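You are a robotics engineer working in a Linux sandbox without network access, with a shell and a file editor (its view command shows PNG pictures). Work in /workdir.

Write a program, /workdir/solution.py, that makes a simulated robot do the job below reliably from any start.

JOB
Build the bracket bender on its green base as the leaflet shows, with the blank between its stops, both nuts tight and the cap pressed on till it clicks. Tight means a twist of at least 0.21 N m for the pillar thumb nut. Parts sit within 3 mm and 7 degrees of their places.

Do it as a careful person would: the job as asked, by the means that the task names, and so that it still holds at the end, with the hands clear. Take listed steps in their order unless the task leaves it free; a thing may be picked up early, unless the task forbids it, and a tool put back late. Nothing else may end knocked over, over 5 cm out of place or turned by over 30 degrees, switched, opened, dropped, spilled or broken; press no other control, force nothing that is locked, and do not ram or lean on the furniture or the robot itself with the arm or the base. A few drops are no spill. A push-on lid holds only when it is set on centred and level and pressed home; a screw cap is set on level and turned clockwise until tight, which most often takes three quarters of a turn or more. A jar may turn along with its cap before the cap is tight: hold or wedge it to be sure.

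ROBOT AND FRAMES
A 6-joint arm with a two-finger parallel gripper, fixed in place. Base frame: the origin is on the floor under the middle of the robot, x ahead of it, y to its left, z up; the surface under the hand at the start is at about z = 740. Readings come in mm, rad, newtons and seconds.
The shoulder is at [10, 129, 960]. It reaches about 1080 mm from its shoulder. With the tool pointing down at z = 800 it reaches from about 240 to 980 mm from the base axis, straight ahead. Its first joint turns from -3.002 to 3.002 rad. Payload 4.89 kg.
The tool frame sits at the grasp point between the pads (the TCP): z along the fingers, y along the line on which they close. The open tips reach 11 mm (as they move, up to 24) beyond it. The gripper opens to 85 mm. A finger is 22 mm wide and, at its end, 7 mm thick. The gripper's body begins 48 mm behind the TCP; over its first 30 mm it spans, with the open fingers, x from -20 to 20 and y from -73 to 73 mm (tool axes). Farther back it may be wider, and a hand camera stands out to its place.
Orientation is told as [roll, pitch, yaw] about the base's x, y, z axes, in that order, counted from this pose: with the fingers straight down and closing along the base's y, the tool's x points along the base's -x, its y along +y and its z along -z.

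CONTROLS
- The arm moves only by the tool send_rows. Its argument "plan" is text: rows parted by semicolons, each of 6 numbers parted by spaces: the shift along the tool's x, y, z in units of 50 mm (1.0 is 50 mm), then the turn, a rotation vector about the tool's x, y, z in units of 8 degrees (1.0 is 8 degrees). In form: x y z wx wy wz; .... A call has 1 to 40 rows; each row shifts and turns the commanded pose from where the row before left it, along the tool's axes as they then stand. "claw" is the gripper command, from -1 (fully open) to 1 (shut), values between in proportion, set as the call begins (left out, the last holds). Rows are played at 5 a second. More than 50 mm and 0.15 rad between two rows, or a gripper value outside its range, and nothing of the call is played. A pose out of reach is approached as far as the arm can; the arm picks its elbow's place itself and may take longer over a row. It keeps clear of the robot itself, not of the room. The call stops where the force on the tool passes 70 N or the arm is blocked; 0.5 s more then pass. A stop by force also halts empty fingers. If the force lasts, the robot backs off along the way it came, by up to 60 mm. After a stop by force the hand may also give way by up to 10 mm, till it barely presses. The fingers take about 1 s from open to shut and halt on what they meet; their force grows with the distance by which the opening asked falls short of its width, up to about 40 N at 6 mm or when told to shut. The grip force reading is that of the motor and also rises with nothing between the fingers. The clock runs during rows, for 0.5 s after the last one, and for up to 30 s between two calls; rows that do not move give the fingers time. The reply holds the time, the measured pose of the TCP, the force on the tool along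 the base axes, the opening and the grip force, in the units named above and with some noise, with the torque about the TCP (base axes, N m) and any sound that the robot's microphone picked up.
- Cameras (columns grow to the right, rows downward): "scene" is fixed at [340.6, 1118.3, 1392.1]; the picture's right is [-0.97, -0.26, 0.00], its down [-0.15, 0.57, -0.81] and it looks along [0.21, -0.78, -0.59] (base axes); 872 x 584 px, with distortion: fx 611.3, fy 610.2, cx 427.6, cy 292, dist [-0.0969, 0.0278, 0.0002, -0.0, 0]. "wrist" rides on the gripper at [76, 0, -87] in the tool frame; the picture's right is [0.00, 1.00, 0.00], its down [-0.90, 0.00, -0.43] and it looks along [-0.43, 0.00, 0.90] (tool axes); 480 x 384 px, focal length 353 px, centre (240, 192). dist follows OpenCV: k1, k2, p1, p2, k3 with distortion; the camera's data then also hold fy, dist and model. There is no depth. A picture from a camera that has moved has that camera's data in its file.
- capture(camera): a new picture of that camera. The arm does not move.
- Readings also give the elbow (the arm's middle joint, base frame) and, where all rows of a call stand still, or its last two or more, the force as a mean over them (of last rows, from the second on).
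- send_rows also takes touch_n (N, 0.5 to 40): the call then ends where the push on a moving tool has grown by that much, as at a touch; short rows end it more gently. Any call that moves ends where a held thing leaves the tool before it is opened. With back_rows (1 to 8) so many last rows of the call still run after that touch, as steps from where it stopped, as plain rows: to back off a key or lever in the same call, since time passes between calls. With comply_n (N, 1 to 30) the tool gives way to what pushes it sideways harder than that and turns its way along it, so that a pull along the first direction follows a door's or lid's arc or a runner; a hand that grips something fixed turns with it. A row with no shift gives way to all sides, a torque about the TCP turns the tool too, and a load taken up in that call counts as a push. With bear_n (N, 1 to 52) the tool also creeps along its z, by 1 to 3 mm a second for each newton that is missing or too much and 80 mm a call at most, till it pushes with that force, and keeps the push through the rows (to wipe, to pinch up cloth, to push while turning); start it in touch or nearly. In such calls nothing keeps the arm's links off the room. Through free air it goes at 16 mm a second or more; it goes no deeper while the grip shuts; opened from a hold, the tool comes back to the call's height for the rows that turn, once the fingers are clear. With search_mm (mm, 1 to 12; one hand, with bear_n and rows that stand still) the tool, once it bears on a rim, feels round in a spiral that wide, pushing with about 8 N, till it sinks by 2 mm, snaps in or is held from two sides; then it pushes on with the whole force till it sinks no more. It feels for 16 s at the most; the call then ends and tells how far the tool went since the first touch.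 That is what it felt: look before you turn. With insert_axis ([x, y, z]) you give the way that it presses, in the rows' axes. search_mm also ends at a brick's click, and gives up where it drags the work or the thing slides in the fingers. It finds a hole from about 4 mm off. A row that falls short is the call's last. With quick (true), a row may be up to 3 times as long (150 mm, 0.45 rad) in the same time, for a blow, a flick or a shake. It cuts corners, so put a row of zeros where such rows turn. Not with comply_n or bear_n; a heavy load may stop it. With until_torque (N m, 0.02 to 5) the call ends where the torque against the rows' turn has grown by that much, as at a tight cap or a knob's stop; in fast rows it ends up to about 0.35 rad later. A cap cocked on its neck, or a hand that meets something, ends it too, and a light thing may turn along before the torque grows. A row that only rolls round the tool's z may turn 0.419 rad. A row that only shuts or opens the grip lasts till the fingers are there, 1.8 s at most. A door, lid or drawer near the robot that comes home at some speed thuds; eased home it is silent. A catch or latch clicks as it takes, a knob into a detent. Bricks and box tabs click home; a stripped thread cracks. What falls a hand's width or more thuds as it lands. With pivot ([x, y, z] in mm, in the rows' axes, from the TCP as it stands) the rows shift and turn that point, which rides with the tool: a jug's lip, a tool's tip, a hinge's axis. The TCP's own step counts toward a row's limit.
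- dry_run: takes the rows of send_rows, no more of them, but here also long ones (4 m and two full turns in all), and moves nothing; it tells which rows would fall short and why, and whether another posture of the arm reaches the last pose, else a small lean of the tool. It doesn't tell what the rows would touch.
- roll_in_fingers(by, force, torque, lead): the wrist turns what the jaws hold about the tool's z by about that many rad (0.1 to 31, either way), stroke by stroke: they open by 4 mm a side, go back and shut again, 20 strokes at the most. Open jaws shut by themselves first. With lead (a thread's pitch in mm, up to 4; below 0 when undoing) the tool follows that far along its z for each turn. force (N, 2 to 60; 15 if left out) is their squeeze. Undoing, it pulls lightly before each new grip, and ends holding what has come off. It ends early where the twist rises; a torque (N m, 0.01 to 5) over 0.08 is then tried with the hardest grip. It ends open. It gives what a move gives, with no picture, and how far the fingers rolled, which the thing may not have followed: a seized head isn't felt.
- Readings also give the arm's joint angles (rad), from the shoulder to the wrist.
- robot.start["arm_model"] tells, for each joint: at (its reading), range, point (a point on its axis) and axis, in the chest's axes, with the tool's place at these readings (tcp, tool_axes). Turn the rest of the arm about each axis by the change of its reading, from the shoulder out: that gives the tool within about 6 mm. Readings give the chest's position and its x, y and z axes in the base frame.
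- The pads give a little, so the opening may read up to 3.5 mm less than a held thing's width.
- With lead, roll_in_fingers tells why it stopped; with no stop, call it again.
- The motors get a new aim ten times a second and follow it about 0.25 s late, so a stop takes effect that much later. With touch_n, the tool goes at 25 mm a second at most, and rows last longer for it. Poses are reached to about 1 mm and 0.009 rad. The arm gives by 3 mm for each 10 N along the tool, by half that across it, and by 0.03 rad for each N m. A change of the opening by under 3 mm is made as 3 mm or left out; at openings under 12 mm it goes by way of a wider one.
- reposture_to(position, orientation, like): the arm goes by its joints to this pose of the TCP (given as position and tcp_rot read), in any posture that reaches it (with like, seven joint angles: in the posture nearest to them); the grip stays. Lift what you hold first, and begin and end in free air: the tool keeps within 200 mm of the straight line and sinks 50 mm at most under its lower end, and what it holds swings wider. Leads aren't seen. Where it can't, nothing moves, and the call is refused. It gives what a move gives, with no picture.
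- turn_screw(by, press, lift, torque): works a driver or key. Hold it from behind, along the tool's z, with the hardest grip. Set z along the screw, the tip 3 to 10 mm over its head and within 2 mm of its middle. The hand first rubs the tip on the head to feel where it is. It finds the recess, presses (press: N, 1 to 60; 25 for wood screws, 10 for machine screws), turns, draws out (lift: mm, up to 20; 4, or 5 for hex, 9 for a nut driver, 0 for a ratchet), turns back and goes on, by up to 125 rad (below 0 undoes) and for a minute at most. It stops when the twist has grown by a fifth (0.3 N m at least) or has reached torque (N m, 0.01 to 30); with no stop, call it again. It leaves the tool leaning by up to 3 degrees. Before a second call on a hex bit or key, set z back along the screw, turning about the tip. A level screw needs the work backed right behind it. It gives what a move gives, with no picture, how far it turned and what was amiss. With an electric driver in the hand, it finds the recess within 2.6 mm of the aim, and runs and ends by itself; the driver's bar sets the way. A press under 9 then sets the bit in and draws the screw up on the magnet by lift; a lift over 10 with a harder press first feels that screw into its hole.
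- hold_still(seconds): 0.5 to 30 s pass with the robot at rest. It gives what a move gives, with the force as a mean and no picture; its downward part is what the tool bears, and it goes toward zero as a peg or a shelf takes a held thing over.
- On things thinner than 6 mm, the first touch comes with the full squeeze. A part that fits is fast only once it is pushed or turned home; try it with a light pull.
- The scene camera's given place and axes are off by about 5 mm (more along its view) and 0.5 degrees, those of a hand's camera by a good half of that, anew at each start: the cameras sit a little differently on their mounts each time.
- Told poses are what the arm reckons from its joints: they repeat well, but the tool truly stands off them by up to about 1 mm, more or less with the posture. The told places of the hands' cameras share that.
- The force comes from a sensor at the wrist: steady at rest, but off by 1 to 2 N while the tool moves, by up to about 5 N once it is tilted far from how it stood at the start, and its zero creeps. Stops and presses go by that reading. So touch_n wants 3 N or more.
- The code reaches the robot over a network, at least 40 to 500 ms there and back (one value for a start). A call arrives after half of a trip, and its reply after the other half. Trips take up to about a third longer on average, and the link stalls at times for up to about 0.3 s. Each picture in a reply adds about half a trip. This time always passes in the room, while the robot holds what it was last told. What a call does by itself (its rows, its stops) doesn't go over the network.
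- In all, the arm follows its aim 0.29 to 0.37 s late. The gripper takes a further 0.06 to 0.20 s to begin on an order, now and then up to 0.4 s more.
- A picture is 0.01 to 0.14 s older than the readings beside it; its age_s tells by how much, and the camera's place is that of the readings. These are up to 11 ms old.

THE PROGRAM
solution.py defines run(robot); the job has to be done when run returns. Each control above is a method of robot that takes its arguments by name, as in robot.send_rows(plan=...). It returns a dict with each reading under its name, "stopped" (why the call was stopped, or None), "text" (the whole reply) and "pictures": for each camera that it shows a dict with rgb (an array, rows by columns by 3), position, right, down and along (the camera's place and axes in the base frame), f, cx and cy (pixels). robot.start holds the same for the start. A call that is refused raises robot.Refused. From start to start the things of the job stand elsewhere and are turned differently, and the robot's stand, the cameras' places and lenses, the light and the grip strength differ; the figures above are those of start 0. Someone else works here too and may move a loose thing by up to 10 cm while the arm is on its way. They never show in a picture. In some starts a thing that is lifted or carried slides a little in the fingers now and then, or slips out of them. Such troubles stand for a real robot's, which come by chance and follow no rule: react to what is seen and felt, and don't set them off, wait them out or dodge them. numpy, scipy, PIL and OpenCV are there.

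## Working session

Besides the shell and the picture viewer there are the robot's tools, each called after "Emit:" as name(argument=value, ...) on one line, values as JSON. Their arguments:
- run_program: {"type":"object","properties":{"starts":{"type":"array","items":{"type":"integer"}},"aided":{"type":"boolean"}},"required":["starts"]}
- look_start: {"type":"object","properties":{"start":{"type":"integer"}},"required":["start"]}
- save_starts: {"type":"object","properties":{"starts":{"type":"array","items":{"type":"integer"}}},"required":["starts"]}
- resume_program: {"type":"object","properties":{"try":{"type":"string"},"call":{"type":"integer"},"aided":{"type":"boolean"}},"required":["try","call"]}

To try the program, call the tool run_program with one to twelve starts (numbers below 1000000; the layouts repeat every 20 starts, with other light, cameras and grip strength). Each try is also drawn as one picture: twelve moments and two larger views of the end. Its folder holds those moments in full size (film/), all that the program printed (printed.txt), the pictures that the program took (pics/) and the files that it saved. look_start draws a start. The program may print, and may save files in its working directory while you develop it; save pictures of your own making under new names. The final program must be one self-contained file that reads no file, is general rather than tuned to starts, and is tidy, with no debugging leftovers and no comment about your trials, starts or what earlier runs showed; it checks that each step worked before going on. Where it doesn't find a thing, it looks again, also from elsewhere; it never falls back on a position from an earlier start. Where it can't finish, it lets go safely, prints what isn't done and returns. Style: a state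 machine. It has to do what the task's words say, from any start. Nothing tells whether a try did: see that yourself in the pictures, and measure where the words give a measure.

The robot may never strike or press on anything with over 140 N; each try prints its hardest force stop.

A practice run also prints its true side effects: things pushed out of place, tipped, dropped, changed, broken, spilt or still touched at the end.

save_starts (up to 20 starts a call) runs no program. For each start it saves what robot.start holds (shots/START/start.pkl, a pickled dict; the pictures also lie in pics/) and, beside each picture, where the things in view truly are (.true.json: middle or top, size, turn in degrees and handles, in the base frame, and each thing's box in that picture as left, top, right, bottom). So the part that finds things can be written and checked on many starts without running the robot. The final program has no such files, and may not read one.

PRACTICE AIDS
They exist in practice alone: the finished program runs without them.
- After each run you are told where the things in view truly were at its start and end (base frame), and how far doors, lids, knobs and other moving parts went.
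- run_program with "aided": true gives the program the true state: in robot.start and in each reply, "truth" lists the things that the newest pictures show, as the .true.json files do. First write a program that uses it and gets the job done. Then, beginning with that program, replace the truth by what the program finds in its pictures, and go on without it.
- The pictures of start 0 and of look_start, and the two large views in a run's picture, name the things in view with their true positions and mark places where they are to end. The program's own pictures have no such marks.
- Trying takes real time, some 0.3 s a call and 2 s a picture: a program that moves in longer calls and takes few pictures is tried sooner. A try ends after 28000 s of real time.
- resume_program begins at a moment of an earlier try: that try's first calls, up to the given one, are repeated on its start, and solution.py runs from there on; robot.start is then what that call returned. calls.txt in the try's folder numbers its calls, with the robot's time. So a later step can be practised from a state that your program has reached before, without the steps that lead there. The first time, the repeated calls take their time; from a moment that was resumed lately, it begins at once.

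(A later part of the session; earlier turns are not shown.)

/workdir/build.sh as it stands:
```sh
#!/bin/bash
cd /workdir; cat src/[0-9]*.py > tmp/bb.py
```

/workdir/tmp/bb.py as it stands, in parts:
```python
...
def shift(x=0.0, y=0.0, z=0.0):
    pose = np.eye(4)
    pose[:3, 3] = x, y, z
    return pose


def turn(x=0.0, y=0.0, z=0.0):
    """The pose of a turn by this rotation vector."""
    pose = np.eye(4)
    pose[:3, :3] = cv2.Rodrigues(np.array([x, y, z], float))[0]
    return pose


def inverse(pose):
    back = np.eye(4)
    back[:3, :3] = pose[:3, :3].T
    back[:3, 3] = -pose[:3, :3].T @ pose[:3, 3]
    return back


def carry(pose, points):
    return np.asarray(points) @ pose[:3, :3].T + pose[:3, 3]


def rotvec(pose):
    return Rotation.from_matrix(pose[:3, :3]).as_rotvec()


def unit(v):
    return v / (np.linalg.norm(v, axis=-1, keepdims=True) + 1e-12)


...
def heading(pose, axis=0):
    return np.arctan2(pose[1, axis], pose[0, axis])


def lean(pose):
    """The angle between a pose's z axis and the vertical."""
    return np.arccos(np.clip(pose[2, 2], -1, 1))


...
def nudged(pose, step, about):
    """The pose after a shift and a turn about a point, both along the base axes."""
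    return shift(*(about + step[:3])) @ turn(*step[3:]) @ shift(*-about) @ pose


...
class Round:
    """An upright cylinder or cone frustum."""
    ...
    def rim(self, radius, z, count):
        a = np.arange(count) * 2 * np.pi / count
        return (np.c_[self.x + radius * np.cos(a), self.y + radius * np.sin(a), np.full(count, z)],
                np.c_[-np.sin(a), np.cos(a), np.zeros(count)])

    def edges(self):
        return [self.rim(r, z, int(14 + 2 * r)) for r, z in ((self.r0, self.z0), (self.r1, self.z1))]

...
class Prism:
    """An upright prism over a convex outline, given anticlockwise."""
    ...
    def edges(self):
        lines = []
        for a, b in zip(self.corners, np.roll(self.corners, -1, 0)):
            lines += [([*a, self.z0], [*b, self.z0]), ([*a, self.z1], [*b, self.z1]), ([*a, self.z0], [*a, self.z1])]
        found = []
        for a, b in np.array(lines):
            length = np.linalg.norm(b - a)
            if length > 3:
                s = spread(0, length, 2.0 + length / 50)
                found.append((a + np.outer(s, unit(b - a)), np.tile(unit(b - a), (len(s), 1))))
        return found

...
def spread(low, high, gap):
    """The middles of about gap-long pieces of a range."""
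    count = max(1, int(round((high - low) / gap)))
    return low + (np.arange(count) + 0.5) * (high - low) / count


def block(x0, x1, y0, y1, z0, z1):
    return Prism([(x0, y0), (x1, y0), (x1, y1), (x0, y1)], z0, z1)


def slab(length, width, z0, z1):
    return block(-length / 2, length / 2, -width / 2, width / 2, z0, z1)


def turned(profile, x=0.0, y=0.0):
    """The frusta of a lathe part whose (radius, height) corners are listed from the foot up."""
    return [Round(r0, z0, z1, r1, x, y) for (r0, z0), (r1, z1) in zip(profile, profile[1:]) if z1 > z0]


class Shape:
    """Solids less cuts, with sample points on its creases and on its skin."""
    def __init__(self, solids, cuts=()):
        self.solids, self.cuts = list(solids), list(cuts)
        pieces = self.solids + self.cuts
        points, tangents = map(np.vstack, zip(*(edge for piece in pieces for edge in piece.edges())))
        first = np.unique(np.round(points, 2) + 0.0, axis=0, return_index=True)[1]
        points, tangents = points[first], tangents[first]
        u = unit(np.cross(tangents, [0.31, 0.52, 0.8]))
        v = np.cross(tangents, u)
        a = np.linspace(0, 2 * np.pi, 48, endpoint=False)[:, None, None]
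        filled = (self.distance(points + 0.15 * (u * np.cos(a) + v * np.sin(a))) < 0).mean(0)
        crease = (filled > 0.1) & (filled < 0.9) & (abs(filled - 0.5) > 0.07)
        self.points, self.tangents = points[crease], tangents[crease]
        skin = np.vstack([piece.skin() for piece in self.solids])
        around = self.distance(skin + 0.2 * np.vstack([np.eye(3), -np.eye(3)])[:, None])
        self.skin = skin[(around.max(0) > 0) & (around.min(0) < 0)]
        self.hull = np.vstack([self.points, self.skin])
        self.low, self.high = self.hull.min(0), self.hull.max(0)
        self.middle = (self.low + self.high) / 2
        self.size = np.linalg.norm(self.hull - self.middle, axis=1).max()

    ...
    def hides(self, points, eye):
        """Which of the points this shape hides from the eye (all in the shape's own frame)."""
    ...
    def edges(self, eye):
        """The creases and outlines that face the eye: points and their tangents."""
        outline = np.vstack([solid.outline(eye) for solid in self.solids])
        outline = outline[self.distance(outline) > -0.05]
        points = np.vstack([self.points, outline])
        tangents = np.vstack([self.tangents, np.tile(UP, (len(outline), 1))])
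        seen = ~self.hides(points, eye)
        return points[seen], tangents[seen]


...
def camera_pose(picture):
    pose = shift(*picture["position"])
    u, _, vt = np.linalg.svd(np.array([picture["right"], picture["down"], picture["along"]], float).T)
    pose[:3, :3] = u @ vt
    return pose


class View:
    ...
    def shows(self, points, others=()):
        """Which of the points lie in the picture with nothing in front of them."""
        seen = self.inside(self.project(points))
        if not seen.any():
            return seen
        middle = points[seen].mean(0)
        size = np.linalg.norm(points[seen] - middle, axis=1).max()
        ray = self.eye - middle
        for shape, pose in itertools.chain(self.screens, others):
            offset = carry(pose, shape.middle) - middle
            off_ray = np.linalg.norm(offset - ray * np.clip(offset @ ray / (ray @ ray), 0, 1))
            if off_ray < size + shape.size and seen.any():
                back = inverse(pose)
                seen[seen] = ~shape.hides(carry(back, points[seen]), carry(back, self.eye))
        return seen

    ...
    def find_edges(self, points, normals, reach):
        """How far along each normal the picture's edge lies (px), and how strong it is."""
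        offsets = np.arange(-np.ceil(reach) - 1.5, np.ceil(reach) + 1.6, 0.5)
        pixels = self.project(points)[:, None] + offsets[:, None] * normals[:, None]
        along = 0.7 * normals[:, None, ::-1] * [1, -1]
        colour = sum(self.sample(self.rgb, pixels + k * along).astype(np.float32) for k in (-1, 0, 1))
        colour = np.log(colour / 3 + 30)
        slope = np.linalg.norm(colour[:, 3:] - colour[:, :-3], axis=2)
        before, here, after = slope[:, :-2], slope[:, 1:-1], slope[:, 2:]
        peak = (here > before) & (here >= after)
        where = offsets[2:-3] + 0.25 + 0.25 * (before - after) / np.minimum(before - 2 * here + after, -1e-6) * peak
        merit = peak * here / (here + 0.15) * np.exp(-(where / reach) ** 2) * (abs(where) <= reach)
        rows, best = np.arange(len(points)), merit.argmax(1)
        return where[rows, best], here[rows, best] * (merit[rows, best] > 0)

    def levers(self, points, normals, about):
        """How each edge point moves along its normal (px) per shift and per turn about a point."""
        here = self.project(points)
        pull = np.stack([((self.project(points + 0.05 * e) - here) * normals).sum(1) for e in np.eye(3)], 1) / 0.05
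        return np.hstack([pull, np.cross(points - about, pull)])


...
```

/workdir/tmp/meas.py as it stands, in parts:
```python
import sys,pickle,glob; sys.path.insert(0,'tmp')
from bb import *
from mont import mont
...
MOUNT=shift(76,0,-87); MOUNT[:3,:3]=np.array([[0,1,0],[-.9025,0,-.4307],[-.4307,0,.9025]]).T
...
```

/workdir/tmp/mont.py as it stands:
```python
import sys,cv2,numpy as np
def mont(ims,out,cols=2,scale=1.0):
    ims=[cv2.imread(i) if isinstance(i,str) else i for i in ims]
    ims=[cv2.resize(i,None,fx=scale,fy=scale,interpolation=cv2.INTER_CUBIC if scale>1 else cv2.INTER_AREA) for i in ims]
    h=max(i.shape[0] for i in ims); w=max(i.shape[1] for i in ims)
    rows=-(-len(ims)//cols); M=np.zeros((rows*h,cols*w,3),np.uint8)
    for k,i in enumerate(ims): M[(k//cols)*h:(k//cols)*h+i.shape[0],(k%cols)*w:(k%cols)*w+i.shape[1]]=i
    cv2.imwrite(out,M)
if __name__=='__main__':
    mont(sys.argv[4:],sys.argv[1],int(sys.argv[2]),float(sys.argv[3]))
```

```bash
cd /workdir; cp tmp/bb.py tmp/bb_old.py; sed -i 's/from bb import/from bb_old import/' tmp/meas.py
python3 - <<'E'
import re
s=open('src/10_shapes.py').read()
s=s.replace('''        a = np.arange(count) * 2 * np.pi / count
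        return (np.c_[self.x + radius * np.cos(a), self.y + radius * np.sin(a), np.full(count, z)],
                np.c_[-np.sin(a), np.cos(a), np.zeros(count)])
''','''        a = np.arange(count) * 2 * np.pi / count
        return (np.c_[self.x + radius * np.cos(a), self.y + radius * np.sin(a), np.full(count, z)],
                np.c_[-np.sin(a), np.cos(a), np.zeros(count)] * np.pi * radius / count)
''')
s=s.replace("np.tile(unit(b - a), (len(s), 1))","np.tile(s[0] * unit(b - a), (len(s), 1))")
s=s.replace('''        u = unit(np.cross(tangents, [0.31, 0.52, 0.8]))
        v = np.cross(tangents, u)
''','''        u = unit(np.cross(tangents, [0.31, 0.52, 0.8]))
        v = np.cross(unit(tangents), u)
''')
s=s.replace('"""The creases and outlines that face the eye: points and their tangents."""','"""The creases and outlines that face the eye, as the middles and the halves of short strokes."""')
s+='''

class Thing:
    """A shape at a pose."""

    def __init__(self, shape, pose, kind=None):
        self.shape, self.pose, self.kind = shape, pose, kind

    def at(self, pose):
        return Thing(self.shape, pose, self.kind)

    @property
    def middle(self):
        return carry(self.pose, self.shape.middle)

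    @property
    def hull(self):
        return carry(self.pose, self.shape.hull)

    def distance(self, points):
        return self.shape.distance(carry(inverse(self.pose), points))

    def near(self, point, radius):
        local = carry(inverse(self.pose), point)
        return np.linalg.norm(local - np.clip(local, self.shape.low, self.shape.high)) < radius

    def sunk_in(self, others):
        """The share of this thing's skin that lies inside other things."""
        points, inside = self.hull, False
        for other in others:
            if other.near(self.middle, self.shape.size):
                inside = inside | (other.distance(points) < -1.2)
        return np.mean(inside)
'''
open('src/10_shapes.py','w').write(s)
E
cat > src/20_kit.py <<'E'

# ---------------------------------------------------------------- drawings

TABLE_Z = 740.0
BOARD_TOP = 8.8
PILLAR_X, DOWEL_X, STOP_X = 90.0, 40.0, 61.4
SHOULDER, PILLAR_TOP = 70.0, 90.0
BOTH = (-1, 1)


class Kind:
    """A kind of thing: its drawing, its colour, and how it rests and is held.

    band: the heights between which the pads hold it; widths: its width along its y and x;
    period: the turn after which it looks the same; rests: the leans at which it can lie.
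    """

    def __init__(self, name, colour, shape, band=None, widths=(), period=0.0, rests=(0,)):
        self.name, self.colour, self.shape = name, colour, shape
        self.band, self.widths, self.period, self.rests = band, widths, period, np.radians(rests)
        self.height = shape.high[2]

    def at(self, pose):
        return Thing(self.shape, pose, self)


def ring(outer, bore, height):
    return Shape([Round(outer, 0, height)], [Round(bore, 0, height)])


def pillar(x):
    return turned([(6.9, 0), (6.9, SHOULDER - 1.6), (5.8, SHOULDER), (4, SHOULDER),
                   (4, PILLAR_TOP - 1.2), (3, PILLAR_TOP)], x)


def board(*fixtures):
    return [slab(250, 230, 0, BOARD_TOP), block(-125, 125, 107, 115, BOARD_TOP, 24), *fixtures]


def peg(x, y, radius, height):
    return Round(radius, BOARD_TOP, BOARD_TOP + height, x=x, y=y)


BASE = Kind("base", "green",
            Shape([slab(229.6, 91.8, -18, 0), *pillar(-PILLAR_X), *pillar(PILLAR_X)],
                  [Round(4.1, -15, 0, x=s * DOWEL_X) for s in BOTH]), period=np.pi)
DIE_BOARD = Kind("die board", "wood", Shape(
    board(block(-2, 54, -88, -66, BOARD_TOP, 23), block(66, 116, -88, -66, BOARD_TOP, 23),
          block(14, 22, -22, 18, BOARD_TOP, 20.8), block(74, 82, -22, 18, BOARD_TOP, 20.8),
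          peg(-98, -62.5, 10.5, 8), peg(-46, -62.5, 10.5, 8), peg(-85, 7, 5.5, 11), peg(-85, 65, 5.5, 11)),
    [Round(r, BOARD_TOP + 1, 23, x=x, y=-77) for r, x in ((4.4, 9), (4.4, 43), (3.5, 76), (3.5, 106))]),
    period=2 * np.pi)
PUNCH_BOARD = Kind("punch board", "wood", Shape(
    board(block(-60, -51, 41, 102, BOARD_TOP, 16.8), block(51, 60, 41, 102, BOARD_TOP, 16.8),
          peg(-14, -75, 6, 11), peg(-14, -3, 6, 11), peg(42, -75, 9, 8), peg(42, -3, 9, 8))), period=2 * np.pi)
LEAFLET = Kind("leaflet", "steel", Shape([slab(297, 418, 0, 2)]), period=np.pi, rests=[-60])

DOWEL = Kind("dowel", "steel", Shape(turned([(2.9, 0), (4, 1.4), (4, 28.6), (2.9, 30)])),
             (17, 30), [8], rests=[0, 90])
DIE = Kind("die", "steel",
           Shape([block(16.4, 68, -28, 28, 0, 24), block(-68, -16.4, -28, 28, 0, 24), slab(40, 56, 0, 8.8)],
                 [Round(4.2, 0, 24, x=s * DOWEL_X) for s in BOTH] + [Round(3.1, 11, 24, x=s * STOP_X) for s in BOTH]),
           (1.5, 8.8), [56], np.pi)
STOP = Kind("stop", "brass", Shape(turned([(1.8, 0), (3, 1.5), (3, 12), (3.9, 12), (3.9, 25.2), (2.8, 27)])),
            (15, 27), [7.8], rests=[0, 90, 180])
BLANK = Kind("blank", "steel",
             Shape([Prism([(57, -23.6), (57, 23.6), (16, 27), (-16, 27),
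                           (-57, 23.6), (-57, -23.6), (-16, -27), (16, -27)], 0, 1.5)]),
             (-5, 1.5), [54], np.pi)
SEAT = Kind("spring seat", "dark", ring(15.9, 7.6, 4.8), (-1.5, 4.8), [32])
SPRING = Kind("spring", "red",
              Shape(turned([(13.3, 0), (14.4, 1.2), (14.4, 43.4), (13.3, 44.6)]), [Round(7.4, 0, 44.6)]),
              (28, 44.6), [28.8], rests=[0, 90])
PLATE = Kind("plate", "brass",
             Shape([slab(219.8, 54, 0, 11.8)], [slab(29.4, 32.2, 0, 11.8)]
                   + [Round(11.3, 0, 11.8, x=s * PILLAR_X) for s in BOTH]),
             (-1, 11.8), [54], np.pi)
BUSH = Kind("bush", "brass",
            Shape(turned([(9.3, 0), (10.8, 2.2), (10.8, 12), (15, 12), (15, 19.5)]), [Round(7.2, 0, 19.5)]),
            (13, 19.5), [30], rests=[0, 66, 180])
PUNCH = Kind("punch", "dark",
             Shape([slab(28.8, 31.6, 0, 33), slab(43.8, 35.6, 33, 42.2),
                    *turned([(6.8, 42.2), (6.8, 52.6), (5.6, 54)])]),
             (34.2, 42.2), [35.6, 43.8], np.pi, rests=[0, 82])
WASHER = Kind("washer", "steel", ring(13.9, 4.3, 3.6), (0, 3.6), [28])
NUT = Kind("nut", "dark", Shape([Round(10.5, 0, 4.5), Round(13.8, 4.5, 17.5)], [Round(4.1, 0, 17.5)]),
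           (6, 17.5), [28], rests=[0, 90, 180])
CAP = Kind("cap", "dark", Shape(turned([(15.8, 0), (15.8, 17.5), (12, 21)]), [Round(7, 0, 12)]),
           (4, 17.5), [31.6], rests=[0, 90, 180])

# Where each board offers its parts: the foot's place in the board's frame.
HOMES = {
    DIE_BOARD: [(DIE, 48, 66, BOARD_TOP), (BLANK, 48, -2, 20.8), (SEAT, -98, -62.5, 16.8), (SEAT, -46, -62.5, 16.8),
                (SPRING, -85, 7, BOARD_TOP), (SPRING, -85, 65, BOARD_TOP), (STOP, 76, -77, 11), (STOP, 106, -77, 11),
                (DOWEL, 9, -77, BOARD_TOP + 1), (DOWEL, 43, -77, BOARD_TOP + 1)],
    PUNCH_BOARD: [(PLATE, 0, 71.5, 16.8), (WASHER, 42, -75, 16.8), (WASHER, 42, -3, 16.8),
                  (PUNCH, -85, -3, BOARD_TOP), (BUSH, -14, -75, BOARD_TOP), (BUSH, -14, -3, BOARD_TOP),
                  (NUT, 98, -75, BOARD_TOP), (NUT, 98, -3, BOARD_TOP), (CAP, -85, -75, BOARD_TOP)],
}

# The hand, in the tool frame; a finger's frame is at its tip, on the pad's face.
PAD = Shape([block(-11, 11, 0, 6.7, -33, 0)])
FINGER = Shape([block(-11, 11, 0, 7, -37, 0), block(-11, 11, 7, 13.5, -37, -7),
                block(-14, 14, 0, 16, -60, -35), block(-14, 14, 16, 40, -75, -41)])
PALM = Shape([slab(40, 80, -80, -48), Round(40, -150, -72), block(-62, -35, -26, 26, -112, -62),
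              block(35, 105, -24, 24, -135, -72), Round(48, -290, -150)])
CAMERA = shift(76, 0, -87) @ turn(y=-0.445) @ turn(z=np.pi / 2)


def tip_reach(width):
    """How far the finger tips stand beyond the TCP at this opening."""
    return np.interp(width, [0, 9, 17, 30, 42.5, 64, 85.3], [24.4, 24.7, 24.7, 23.9, 22.9, 18.4, 11.1])


def finger_poses(width):
    return [turn(z=side) @ shift(0, width / 2, tip_reach(width)) for side in (0, np.pi)]

E
cat > src/30_view.py <<'E'

# ---------------------------------------------------------------- pictures

def camera_pose(picture):
    pose = shift(*picture["position"])
    u, _, vt = np.linalg.svd(np.array([picture["right"], picture["down"], picture["along"]], float).T)
    pose[:3, :3] = u @ vt
    return pose


class View:
    """A picture of the hand's camera, with the fingers that stand in its way."""

    def __init__(self, picture, width, correction):
        self.lens = np.array([[picture["f"], 0, picture["cx"] - 0.5],
                              [0, picture.get("fy", picture["f"]), picture["cy"] - 0.5], [0, 0, 1]])
        self.rgb = np.ascontiguousarray(picture["rgb"])
        if picture.get("dist") is not None:
            self.rgb = cv2.undistort(self.rgb, self.lens, np.array(picture["dist"]))
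        self.told = camera_pose(picture)
        self.pose, self.tool = self.told @ correction, self.told @ inverse(CAMERA)
        self.screens = [Thing(FINGER, self.tool @ pose) for pose in finger_poses(width)]
        self.size = self.rgb.shape[1::-1]

    @property
    def eye(self):
        return self.pose[:3, 3]

    def project(self, points):
        local = (points - self.eye) @ self.pose[:3, :3] @ self.lens.T
        return local[..., :2] / np.maximum(local[..., 2:], 1.0)

    def shows(self, points, others=()):
        """Which of the points lie in the picture with nothing in front of them."""
        pixels = self.project(points)
        seen = ((pixels >= 2) & (pixels <= np.array(self.size) - 3)).all(-1)
        if not seen.any():
            return seen
        middle = points[seen].mean(0)
        size = np.linalg.norm(points[seen] - middle, axis=1).max()
        ray = self.eye - middle
        for other in itertools.chain(self.screens, others):
            offset = other.middle - middle
            off_ray = np.linalg.norm(offset - ray * np.clip(offset @ ray / (ray @ ray), 0, 1))
            if off_ray < size + other.shape.size and seen.any():
                back = inverse(other.pose)
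                seen[seen] = ~other.shape.hides(carry(back, points[seen]), carry(back, self.eye))
        return seen

    def sample(self, image, pixels):
        pixels = np.float32(pixels).reshape(len(pixels), -1, 2)
        return cv2.remap(image, pixels, None, cv2.INTER_LINEAR, borderMode=cv2.BORDER_REPLICATE)

    def edges_of(self, thing, others=()):
        """The middles of the visible edge strokes of a thing, and their halves in the picture."""
        points, halves = thing.shape.edges(carry(inverse(thing.pose), self.eye))
        points, halves = carry(thing.pose, points), halves @ thing.pose[:3, :3].T
        seen = self.shows(points, others)
        return points[seen], self.project((points + halves)[seen]) - self.project(points[seen])

    def find_edges(self, points, normals, reach):
        """How far along each normal the picture's edge lies (px), and how strong it is."""
        offsets = np.arange(-np.ceil(reach) - 1.5, np.ceil(reach) + 1.6, 0.5)
        pixels = self.project(points)[:, None] + offsets[:, None] * normals[:, None]
        along = 0.7 * across(normals)[:, None]
        colour = sum(self.sample(self.rgb, pixels + k * along).astype(np.float32) for k in (-1, 0, 1))
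        colour = np.log(colour / 3 + 30)
        slope = np.linalg.norm(colour[:, 3:] - colour[:, :-3], axis=2)
        before, here, after = slope[:, :-2], slope[:, 1:-1], slope[:, 2:]
        peak = (here > before) & (here >= after)
        where = offsets[2:-3] + 0.25 + 0.25 * (before - after) / np.minimum(before - 2 * here + after, -1e-6) * peak
        merit = peak * here / (here + 0.15) * np.exp(-(where / reach) ** 2) * (abs(where) <= reach)
        rows, best = np.arange(len(points)), merit.argmax(1)
        return where[rows, best], here[rows, best] * (merit[rows, best] > 0)

    def levers(self, points, normals, about):
        """How each edge point moves along its normal (px) per shift and per turn about a point."""
        here = self.project(points)
        pull = np.stack([((self.project(points + 0.05 * e) - here) * normals).sum(1) for e in np.eye(3)], 1) / 0.05
        return np.hstack([pull, np.cross(points - about, pull)])

    def unexplained(self, known):
        """A mask of the pixels that neither the fingers nor the edges of known things account for."""
        mask = np.full(self.size[::-1], 255, np.uint8)
        for thing in known:
            points, halves = self.edges_of(thing, [other for other in known if other is not thing])
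            strokes = self.project(points)[:, None] + halves[:, None] * [[-1], [1]]
            cv2.polylines(mask, list(np.int32(strokes * 16)), False, 0, 3, shift=4)
        for thing in self.screens + [thing for thing in known if thing.kind in (LEAFLET, DIE, BLANK, PLATE)]:
            for solid in thing.shape.solids:
                corners = carry(thing.pose, [[*q, z] for q in solid.corners for z in (solid.z0, solid.z1)])
                cv2.fillConvexPoly(mask, cv2.convexHull(np.int32(self.project(corners).clip(-9e3, 9e3))), 0)
        return mask


def across(vectors):
    return unit(vectors[:, ::-1] * [1, -1])

E
cat > src/40_find.py <<'E'

# ---------------------------------------------------------------- finding things

RESTING = (20, 20, 0.7, 0.004, 0.004, 0.5)
LEANING = (20, 20, 4, 0.1, 0.1, 0.5)


def fit(thing, views, others=(), slack=RESTING, reaches=(4, 2.5, 1.5, 1.2), axes=np.eye(3)):
    """The thing, shifted and turned till its edges lie on those in the pictures.

    slack: how freely it may shift along and turn about the axes.
    """
    frame = np.kron(np.eye(2), axes)
    stiffness, moved = frame @ np.diag(np.array(slack) ** -2.0) @ frame.T, np.zeros(6)
    for reach in reaches:
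        normal, pull = stiffness.copy(), -stiffness @ moved
        for view in views:
            points, halves = view.edges_of(thing, others)
            if len(points) > 3:
                miss, strength = view.find_edges(points, across(halves), reach)
                weight = strength ** 2 / (strength ** 2 + 0.08 ** 2) / (1 + (miss / (0.25 + reach / 4)) ** 2)
                levers = view.levers(points, across(halves), thing.middle)
                normal += levers.T @ (levers * weight[:, None])
                pull += levers.T @ (miss * weight)
        step = np.linalg.solve(normal, pull)
        thing, moved = thing.at(nudged(thing.pose, step, thing.middle)), moved + step
    return thing


def support(thing, views, others=(), masks=None):
    """The share of a thing's visible edges that the pictures confirm, and how many points that rests on."""
    hits = [np.zeros(0)]
    for number, view in enumerate(views):
        points, halves = view.edges_of(thing, others)
        if masks is not None and len(points):
            fresh = view.sample(masks[number], view.project(points))[:, 0] > 127
            points, halves = points[fresh], halves[fresh]
        if len(points):
            miss, strength = view.find_edges(points, across(halves), 1.6)
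            hits.append(strength ** 2 / (strength ** 2 + 0.06 ** 2) * np.exp(-(miss / 1.1) ** 2))
    hits = np.concatenate(hits)
    return hits.sum() / (len(hits) + 8), len(hits)


def tint(thing, views, others=()):
    """The median of a thing's log colour, or None where no picture shows it."""
    skin = carry(thing.pose, thing.shape.skin[::1 + len(thing.shape.skin) // 150])
    samples = []
    for view in views:
        points = skin[view.shows(skin, [thing, *others])]
        if len(points):
            samples.append(np.log(view.sample(view.rgb, view.project(points))[:, 0] + 8.0))
    return np.median(np.vstack(samples), 0) if samples else None


class Relief:
    """The unexplained edges of some pictures, laid on level planes round a place."""

    def __init__(self, views, known, centre, radius, step):
        self.views, self.known, self.step = views, known, step
        self.masks = [view.unexplained(known) for view in views]
        self.corner, self.count = np.array(centre[:2]) - radius, int(2 * radius / step)
        self.layers = {}

    def layer(self, level):
        """The mean edge direction at a level, as the cosine and the sine of twice its angle."""
        if level not in self.layers:
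            total, weight = np.zeros((2, self.count, self.count), np.float32), 0.4
            for view, mask in zip(self.views, self.masks):
                plane = np.c_[np.eye(3)[:, :2] * self.step, [*self.corner, level * 3 * self.step] - view.eye]
                flat, fresh = (cv2.warpPerspective(image, view.lens @ view.pose[:3, :3].T @ plane, (self.count,) * 2,
                                                   flags=cv2.INTER_LINEAR | cv2.WARP_INVERSE_MAP, borderMode=border)
                               for image, border in ((view.rgb, cv2.BORDER_REPLICATE), (mask, cv2.BORDER_CONSTANT)))
                if fresh.any():
                    flat = cv2.log(np.float32(flat) + 30)
                    dx, dy = cv2.Sobel(flat, -1, 1, 0, scale=0.25), cv2.Sobel(flat, -1, 0, 1, scale=0.25)
                    cos, sin = (cv2.transform(v, np.ones((1, 3))) for v in (dy * dy - dx * dx, -2 * dx * dy))
                    fresh = fresh / np.float32(255)
                    total += np.array([cos, sin]) * (fresh / (cv2.magnitude(cos, sin) + 0.1 ** 2))
                    weight = weight + fresh
            self.layers[level] = [cv2.GaussianBlur(part / weight, (0, 0), 0.7) for part in total]
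        return self.layers[level]

    def scores(self, thing):
        """How well the thing, which stands at the origin, would match at each place."""
        points, halves = thing.shape.edges(carry(inverse(thing.pose), [0.0, 0.0, 1e5]))
        points, halves = carry(thing.pose, points), halves @ thing.pose[:3, :3].T
        level = np.flatnonzero(abs(unit(halves)[:, 2]) < 0.9)
        level = level[np.linspace(0, len(level) - 1, min(len(level), 70)).astype(int)]
        total = np.zeros((self.count, self.count), np.float32)
        for (x, y, z), (tx, ty, _) in zip(points[level] / self.step, halves[level]):
            x, y, angle = round(x), round(y), 2 * np.arctan2(ty, tx)
            source = np.s_[max(y, 0):self.count + min(y, 0), max(x, 0):self.count + min(x, 0)]
            target = total[max(-y, 0):self.count + min(-y, 0), max(-x, 0):self.count + min(-x, 0)]
            for part, share in zip(self.layer(round(z / 3)), (np.cos(angle), np.sin(angle))):
                cv2.scaleAdd(part[source], share / len(level), target, target)
        return total

    def peaks(self, things, count):
        """The best places for any of these things, which stand at the origin."""
        best, which = np.zeros((self.count, self.count), np.float32), np.zeros((self.count, self.count), int)
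        for number, thing in enumerate(things):
            scores = self.scores(thing)
            which[scores > best] = number
            best = np.maximum(best, scores)
        rows, columns = np.nonzero((best > 0.08) & (best == cv2.dilate(best, np.ones((7, 7)))))
        found = []
        for index in np.argsort(-best[rows, columns])[:12 * count]:
            row, column = rows[index], columns[index]
            thing = things[which[row, column]]
            thing = thing.at(shift(*(self.corner + self.step * np.array([column, row]))) @ thing.pose)
            thing.peak = best[row, column]
            if len(found) < count and thing.sunk_in(self.known) < 0.15:
                found.append(thing)
        return found


def resting(kind, slant, floor, step):
    """The thing at the origin in each way that it can rest at this lean on this floor."""
    flat = abs(np.sin(slant)) < 0.1
    span = kind.period if flat else 2 * np.pi
    spins = [0.0] if flat else np.arange(len(kind.widths) or 1) * np.pi / 2
    things = []
    for spin, yaw in itertools.product(spins, spread(0, span, min(0.27, 3.2 * step / kind.shape.size))):
        thing = kind.at(turn(z=yaw) @ turn(y=slant) @ turn(z=spin))
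        x, y, _ = thing.middle
        things.append(thing.at(shift(-x, -y, floor - thing.hull[:, 2].min()) @ thing.pose))
    return things

E
./build.sh
cat > tmp/dl.py <<'E'
import sys,pickle,glob,time; sys.path.insert(0,'/workdir/tmp')
from bb import *
from mont import mont
np.set_printoptions(precision=2,suppress=True,linewidth=170)
def load(f,cal=np.eye(4)):
    d=pickle.load(open(f,'rb')); v=View(d,d['reading']['width'],cal); v.d=d; v.w=d['reading']['width']; v.name=f; return v
def draw(v,things,scale=2,crop=False,size=None,others=None):
    im=cv2.resize(v.rgb[:,:,::-1],None,fx=scale,fy=scale,interpolation=cv2.INTER_CUBIC); allp=[np.zeros((0,2))]
    for t in things:
        pts=v.project(v.edges_of(t,[o for o in (things if others is None else others) if o is not t])[0]); allp.append(pts)
        for q in (pts+.5)*scale-.5: cv2.circle(im,(int(round(q[0])),int(round(q[1]))),1 if scale>1.5 else 0,(255,0,255),-1)
    pts=np.vstack(allp)
    if crop and len(pts):
        lo=np.maximum(((pts.min(0)-crop)*scale).astype(int),0); hi=((pts.max(0)+crop)*scale).astype(int); im=im[lo[1]:hi[1],lo[0]:hi[0]]
    if size:
        k=size/max(im.shape[:2]); im=cv2.resize(im,None,fx=k,fy=k,interpolation=cv2.INTER_AREA)
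    return im
def ps(t):
    p=t.pose; return '%s (%.1f %.1f %.1f) lean %.1f yaw %.1f'%(t.kind.name if t.kind else '',*t.middle,np.degrees(lean(p)),np.degrees(heading(p,0 if abs(p[2,2])>.9 else 2)))
E
cat > tmp/t1.py <<'E'
from dl import *
for st in (20,21,26,36):
    vs=[load(f'runs/006_start{st}/cal{i}.pkl') for i in range(4)]
    T={t['name']:t for t in vs[0].d['truth']}; c=T['bender base']['centre']
    for v in vs:
        t0=time.time(); R=Relief([v],[],c,200,2.5)
        pk=R.peaks(resting(BASE,0,740,2.5),2)
        t1=time.time(); b=fit(pk[0],[v],slack=(20,20,8,.02,.02,.5),reaches=(7,5,3,2,1.5,1.2))
        print(st,c,[round(float(p.peak),2) for p in pk],ps(b),np.round(support(b,[v]),2),tint(b,[v]),'%.2f %.2f'%(t1-t0,time.time()-t1))
print(CAMERA)
E
python3 tmp/t1.py
```

```text
20 [600.0, 325.0, 794.0] [0.16, 0.14] base (602.0 354.7 794.8) lean 0.1 yaw 100.2 [  0.2 516. ] [5.08 5.08 4.96] 0.22 0.03
20 [600.0, 325.0, 794.0] [0.15, 0.14] base (598.3 322.5 796.7) lean 0.4 yaw 89.9 [  0.74 554.  ] [4.81 4.89 4.79] 0.21 0.03
20 [600.0, 325.0, 794.0] [0.14, 0.13] base (605.4 289.8 793.4) lean 0.5 yaw 93.3 [  0.24 551.  ] [4.9  5.07 4.91] 0.21 0.03
20 [600.0, 325.0, 794.0] [0.14, 0.14] base (655.4 449.1 793.1) lean 0.2 yaw 15.8 [  0.25 376.  ] [4.95 5.12 5.  ] 0.21 0.03
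21 [650.0, -175.0, 794.0] [0.17, 0.15] base (650.3 -172.8 795.5) lean 0.2 yaw 90.4 [  0.71 571.  ] [4.88 4.88 4.78] 0.21 0.04
21 [650.0, -175.0, 794.0] [0.18, 0.16] base (654.7 -177.2 795.3) lean 0.9 yaw 93.7 [  0.37 570.  ] [4.98 4.98 4.92] 0.22 0.03
21 [650.0, -175.0, 794.0] [0.14, 0.13] base (657.2 -174.9 794.7) lean 0.4 yaw 93.5 [  0.25 565.  ] [4.91 4.96 4.78] 0.22 0.03
21 [650.0, -175.0, 794.0] [0.17, 0.14] base (650.4 -172.7 795.7) lean 0.1 yaw 90.4 [  0.69 581.  ] [4.98 4.96 4.88] 0.22 0.04
26 [595.0, 241.0, 794.0] [0.15, 0.15] base (605.3 245.8 793.5) lean 1.3 yaw 62.2 [  0.19 442.  ] [4.66 5.   4.88] 0.21 0.03
26 [595.0, 241.0, 794.0] [0.19, 0.13] base (592.3 245.1 794.4) lean 0.6 yaw 49.2 [  0.36 531.  ] [4.82 4.95 4.88] 0.22 0.03
26 [595.0, 241.0, 794.0] [0.14, 0.13] base (631.7 276.1 789.5) lean 1.6 yaw 48.5 [  0.24 374.  ] [4.89 5.21 5.1 ] 0.20 0.03
26 [595.0, 241.0, 794.0] [0.15, 0.15] base (679.2 190.7 793.6) lean 1.6 yaw 46.5 [  0.2 401. ] [5.18 5.21 5.22] 0.21 0.03
36 [600.0, 375.0, 794.0] [0.15, 0.14] base (600.4 377.9 795.8) lean 0.1 yaw 89.9 [  0.71 566.  ] [4.88 4.91 4.8 ] 0.21 0.03
36 [600.0, 375.0, 794.0] [0.16, 0.15] base (600.2 397.5 792.9) lean 1.1 yaw 96.9 [  0.17 585.  ] [4.91 5.15 4.98] 0.20 0.03
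36 [600.0, 375.0, 794.0] [0.14, 0.13] base (602.9 375.8 796.3) lean 0.1 yaw 90.2 [  0.73 565.  ] [5.02 5.06 4.96] 0.21 0.03
36 [600.0, 375.0, 794.0] [0.15, 0.13] base (600.6 378.2 795.4) lean 0.5 yaw 89.9 [  0.65 583.  ] [5.02 5.03 4.93] 0.21 0.03
[[  0.    -0.9   -0.43  76.  ]
 [  1.     0.     0.     0.  ]
 [  0.    -0.43   0.9  -87.  ]
 [  0.     0.     0.     1.  ]]
```

```bash
cd /workdir; python3 - <<'E'
s=open('src/40_find.py').read()
s=s.replace('''        level = np.flatnonzero(abs(unit(halves)[:, 2]) < 0.9)
        level = level[np.linspace(0, len(level) - 1, min(len(level), 70)).astype(int)]
''','''        length = np.cumsum(np.linalg.norm(halves[:, :2], axis=1))
        level = np.searchsorted(length, spread(0, length[-1], max(length[-1] / 70, self.step)))
''')
open('src/40_find.py','w').write(s)
E
./build.sh; cat > tmp/t2.py <<'E'
from dl import *
v=load('runs/006_start20/cal0.pkl'); c=[600,325]
R=Relief([v],[],c,200,2.5)
t=BASE.at(turn(z=np.pi/2)); t=t.at(shift(z=758)@t.pose)
S=R.scores(t); print(S.max(),np.unravel_index(S.argmax(),S.shape),R.layers.keys())
a,b=R.layer(101)
g=lambda x:cv2.cvtColor(np.uint8(np.clip(128+x*200,0,255)),cv2.COLOR_GRAY2BGR)
mont([cv2.resize(v.rgb[:,:,::-1],(200,160)),g(a),g(b),g(S*2),cv2.cvtColor(cv2.resize(R.masks[0],(200,160)),cv2.COLOR_GRAY2BGR)],'tmp/a.png',5,1.5)
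E
python3 tmp/t2.py
```

```text
0.20529464 (np.int64(79), np.int64(80)) dict_keys([101, 99, 110, 113])
```

View /workdir/tmp/a.png

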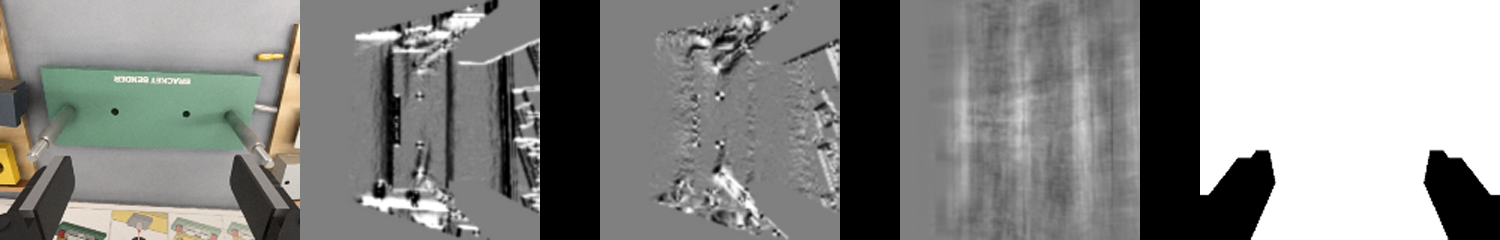

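```bash
cd /workdir; python3 - <<'E'
s=open('src/30_view.py').read()
a=s.index('    def find_edges'); b=s.index('    def levers')
s=s[:a]+'''    def slopes(self, points, normals, reach):
        """Offsets along each point's normal (px, in halves), and how steeply the colour changes there."""
        offsets = np.arange(-np.ceil(reach) - 1.25, np.ceil(reach) + 1.3, 0.5)
        pixels = self.project(points)[:, None] + offsets[:, None] * normals[:, None]
        along = 0.7 * across(normals)[:, None]
        colour = sum(self.sample(self.rgb, pixels + k * along).astype(np.float32) for k in (-1, 0, 1))
        colour = np.log(colour / 3 + 30)
        return offsets[:-3] + 0.75, np.linalg.norm(colour[:, 3:] - colour[:, :-3], axis=2)

    def find_edges(self, points, normals, reach):
        """How far along each normal the picture's edge lies (px), and how strong it is."""
        offsets, slope = self.slopes(points, normals, reach)
        before, here, after = slope[:, :-2], slope[:, 1:-1], slope[:, 2:]
        peak = (here > before) & (here >= after)
        where = offsets[1:-1] + 0.25 * (before - after) / np.minimum(before - 2 * here + after, -1e-6) * peak
        merit = peak * here / (here + 0.15) * np.exp(-(where / reach) ** 2) * (abs(where) <= reach)
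        rows, best = np.arange(len(points)), merit.argmax(1)
        return where[rows, best], here[rows, best] * (merit[rows, best] > 0)

'''+s[b:]
open('src/30_view.py','w').write(s)
s=open('src/40_find.py').read()
s=s.replace('''def fit(thing''','''def slide(thing, views, spans, others=(), axes=np.eye(3)):
    """The thing at the best of a grid of shifts along and turns about the axes, each within its span."""
    frame = np.kron(np.eye(2), axes)
    steps = np.array(list(itertools.product(*(np.linspace(-s, s, 17 if s else 1) for s in spans)))) @ frame.T
    total = np.zeros(len(steps))
    for view in views:
        points, halves = view.edges_of(thing, others)
        points, normals = points[::1 + len(points) // 200], across(halves)[::1 + len(points) // 200]
        if len(points) > 3:
            moves = np.float32(view.levers(points, normals, thing.middle) @ steps.T)
            reach = min(abs(moves).max(), 60) + 1
            offsets, slope = view.slopes(points, normals, reach)
            merit = cv2.dilate(slope / (slope + 0.15), np.ones((1, 1 + 2 * int(reach / 8))))
            merit -= merit.mean(1, keepdims=True)
            columns = np.clip(np.rint((moves - offsets[0]) * 2).astype(int), 0, len(offsets) - 1)
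            total += np.take_along_axis(merit, columns, 1).sum(0)
    return thing.at(nudged(thing.pose, steps[total.argmax()], thing.middle)) if total.any() else thing


def fit(thing''',1)
s+='''
def calibrate(views, base):
    """The error of the camera's told pose, from views of the base and of the pads, and the base itself."""
    pairs = []
    for view in views:
        seen = fit(slide(base, [view], (9, 9, 0, 0, 0, 0.03)), [view], slack=(20, 20, 20, 0.05, 0.05, 0.1))
        if support(seen, [view])[0] > 0.45:
            points = carry(inverse(seen.pose), view.edges_of(seen)[0])
            pairs.append((view, None, points, view.project(carry(seen.pose, points))))
    if len(pairs) < 4:
        return None
'''
open('src/40_find.py','w').write(s)
E
./build.sh; cat > tmp/t3.py <<'E'
from dl import *
ims=[]
for st in (20,21,26,36):
    vs=[load(f'runs/006_start{st}/cal{i}.pkl') for i in (0,3)]
    for v in vs:
        w=v.w; v.screens=[]
        P=Shape([block(-11,11,w/2,w/2+6.7,-33,0),block(-11,11,-w/2-6.7,-w/2,-33,0)])
        t=Thing(P,v.tool@shift(z=tip_reach(w)-.8))
        ax=v.pose[:3,:3]
        t=slide(t,[v],(7,7,4,0,0,0),axes=ax)
        t=fit(t,[v],slack=(5,5,5,.01,.01,.01),axes=ax)
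        e=inverse(v.tool)@t.pose
        print(st,w,e[:3,3]-[0,0,tip_reach(w)-.8],np.degrees(rotvec(e)),support(t,[v]))
        if st in (20,36): ims.append(draw(v,[t],3)[700:,:])
mont(ims,'tmp/a.png',1,0.8)
E
python3 tmp/t3.py
```

```text
20 85.1 [ 1.84  1.06 -1.46] [-0.06 -0.23 -0.55] (np.float64(0.43697589739196624), 144)
20 21.1 [ 1.89  1.39 -6.39] [0.37 0.47 0.01] (np.float64(0.7119888085609548), 144)
21 85.1 [1.73 1.05 1.84] [0.19 0.21 0.26] (np.float64(0.3018289877756092), 144)
21 21.3 [ 1.21  0.62 -4.68] [-0.07  0.48 -0.18] (np.float64(0.6986245569982744), 144)
26 85.1 [-1.43  1.9  -2.13] [0.1  0.09 0.29] (np.float64(0.29367570472653315), 130)
26 21.4 [-0.94  1.56 -9.12] [-0.03  0.03 -0.1 ] (np.float64(0.6728621060136961), 144)
36 85.3 [-0.36  2.57 -0.61] [-0.86  0.06  0.4 ] (np.float64(0.4734021638148603), 139)
36 21.6 [-0.31  2.13 -6.86] [-0.27  0.3  -0.12] (np.float64(0.7005613040050718), 144)
```

View /workdir/tmp/a.png

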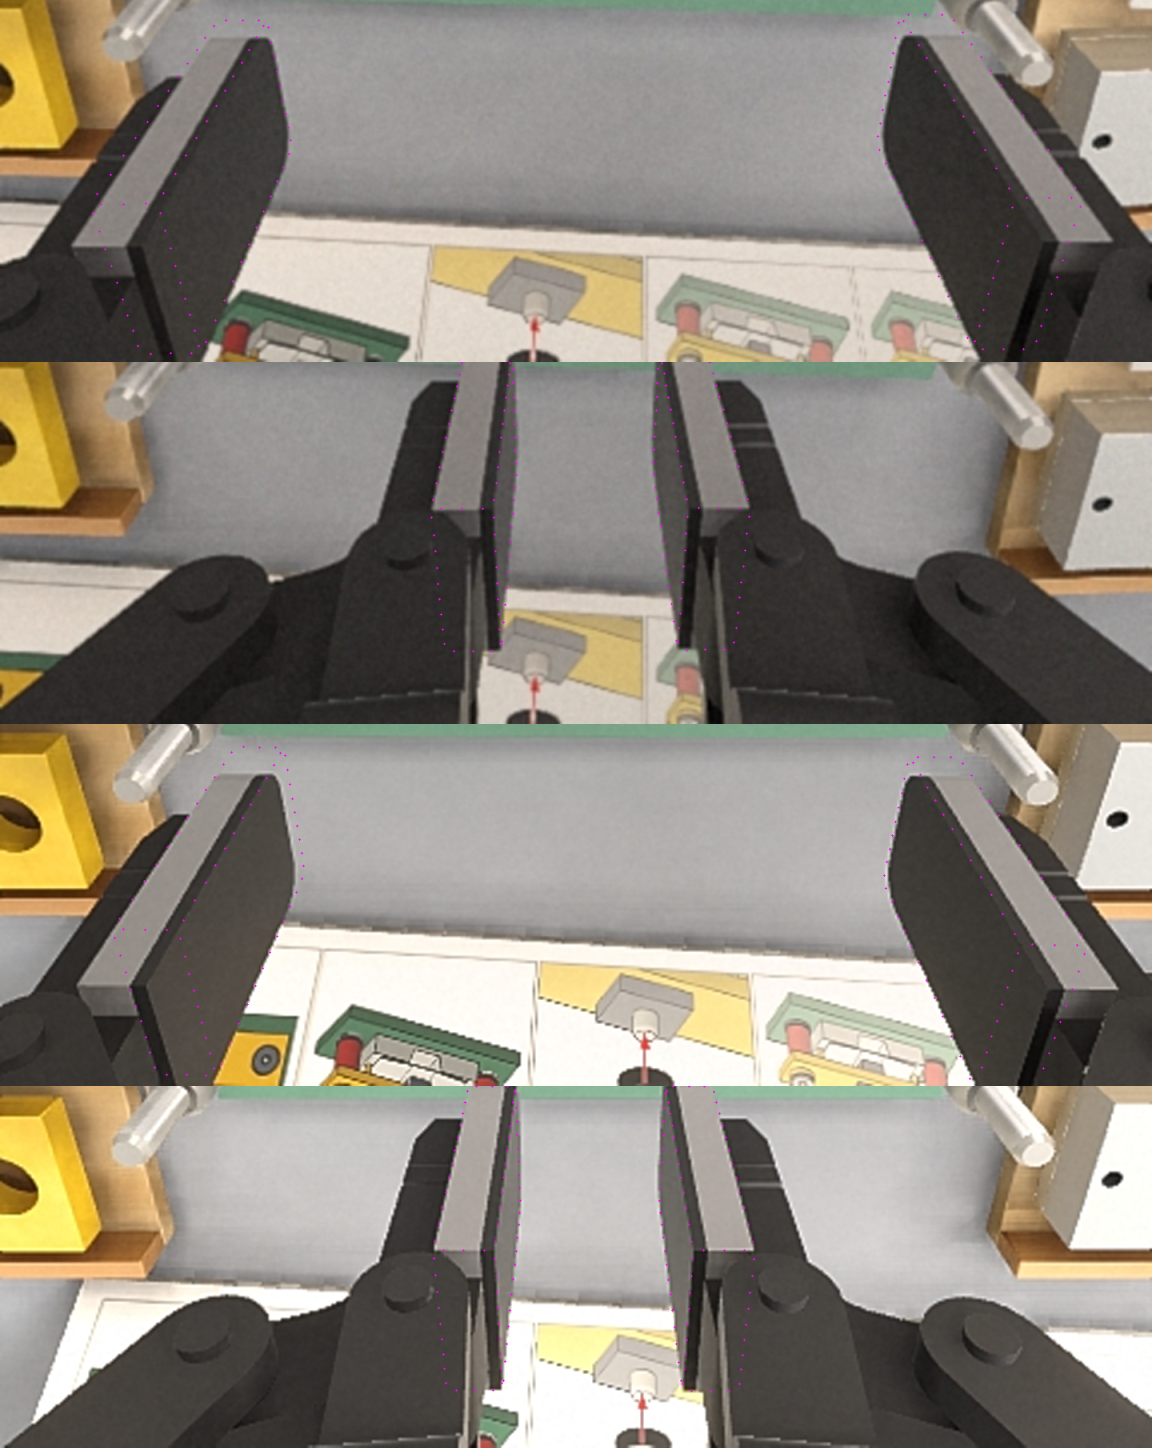

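```bash
cd /workdir; cat > tmp/m7.py <<'E'
exec(open('tmp/meas.py').read())
ims=[]
for i in (0,2,6,14,18,19):
    s=pickle.load(open(f'shots/{i}/start.pkl','rb')); d=s['pictures']['scene']; v=View(d,camera_pose(d))
    T=camera_pose(s['pictures']['wrist'])@inverse(MOUNT)
    g=np.array([[ [x,0,z] for x in np.arange(-90,130,.4)] for z in np.arange(-200,30,.4)])
    px=v.project(carry(T,g.reshape(-1,3))).reshape(*g.shape[:2],2)
    ray=unit(carry(inverse(T),v.eye)); print(i,ray,v.inside(px).mean())
    im=cv2.remap(v.rgb[:,:,::-1].copy(),px.astype(np.float32),None,cv2.INTER_CUBIC)
    im=np.uint8(255*(im/255.)**.6)
    for x in range(-80,130,20):
        for z in range(-200,30,20): cv2.drawMarker(im,(int((x+90)/.4),int((z+200)/.4)),(0,0,255) if x==0 or z==0 else (255,0,0),0,5)
    if v.inside(px).mean()>.6 and abs(ray[1])>.6: ims.append(im)
mont(ims[:3],'tmp/a.png',3,.8)
E
python3 tmp/m7.py
```

```text
0 [ 0.18  0.91 -0.38] 0.9772300395256917
2 [ 0.42  0.68 -0.6 ] 0.9174861660079051
6 [ 0.55 -0.59 -0.6 ] 0.882700395256917
14 [ 0.19  0.69 -0.7 ] 0.2921106719367589
18 [ 0.12  0.43 -0.9 ] 1.0
19 [ 0.41  0.77 -0.49] 0.9878671936758894
```

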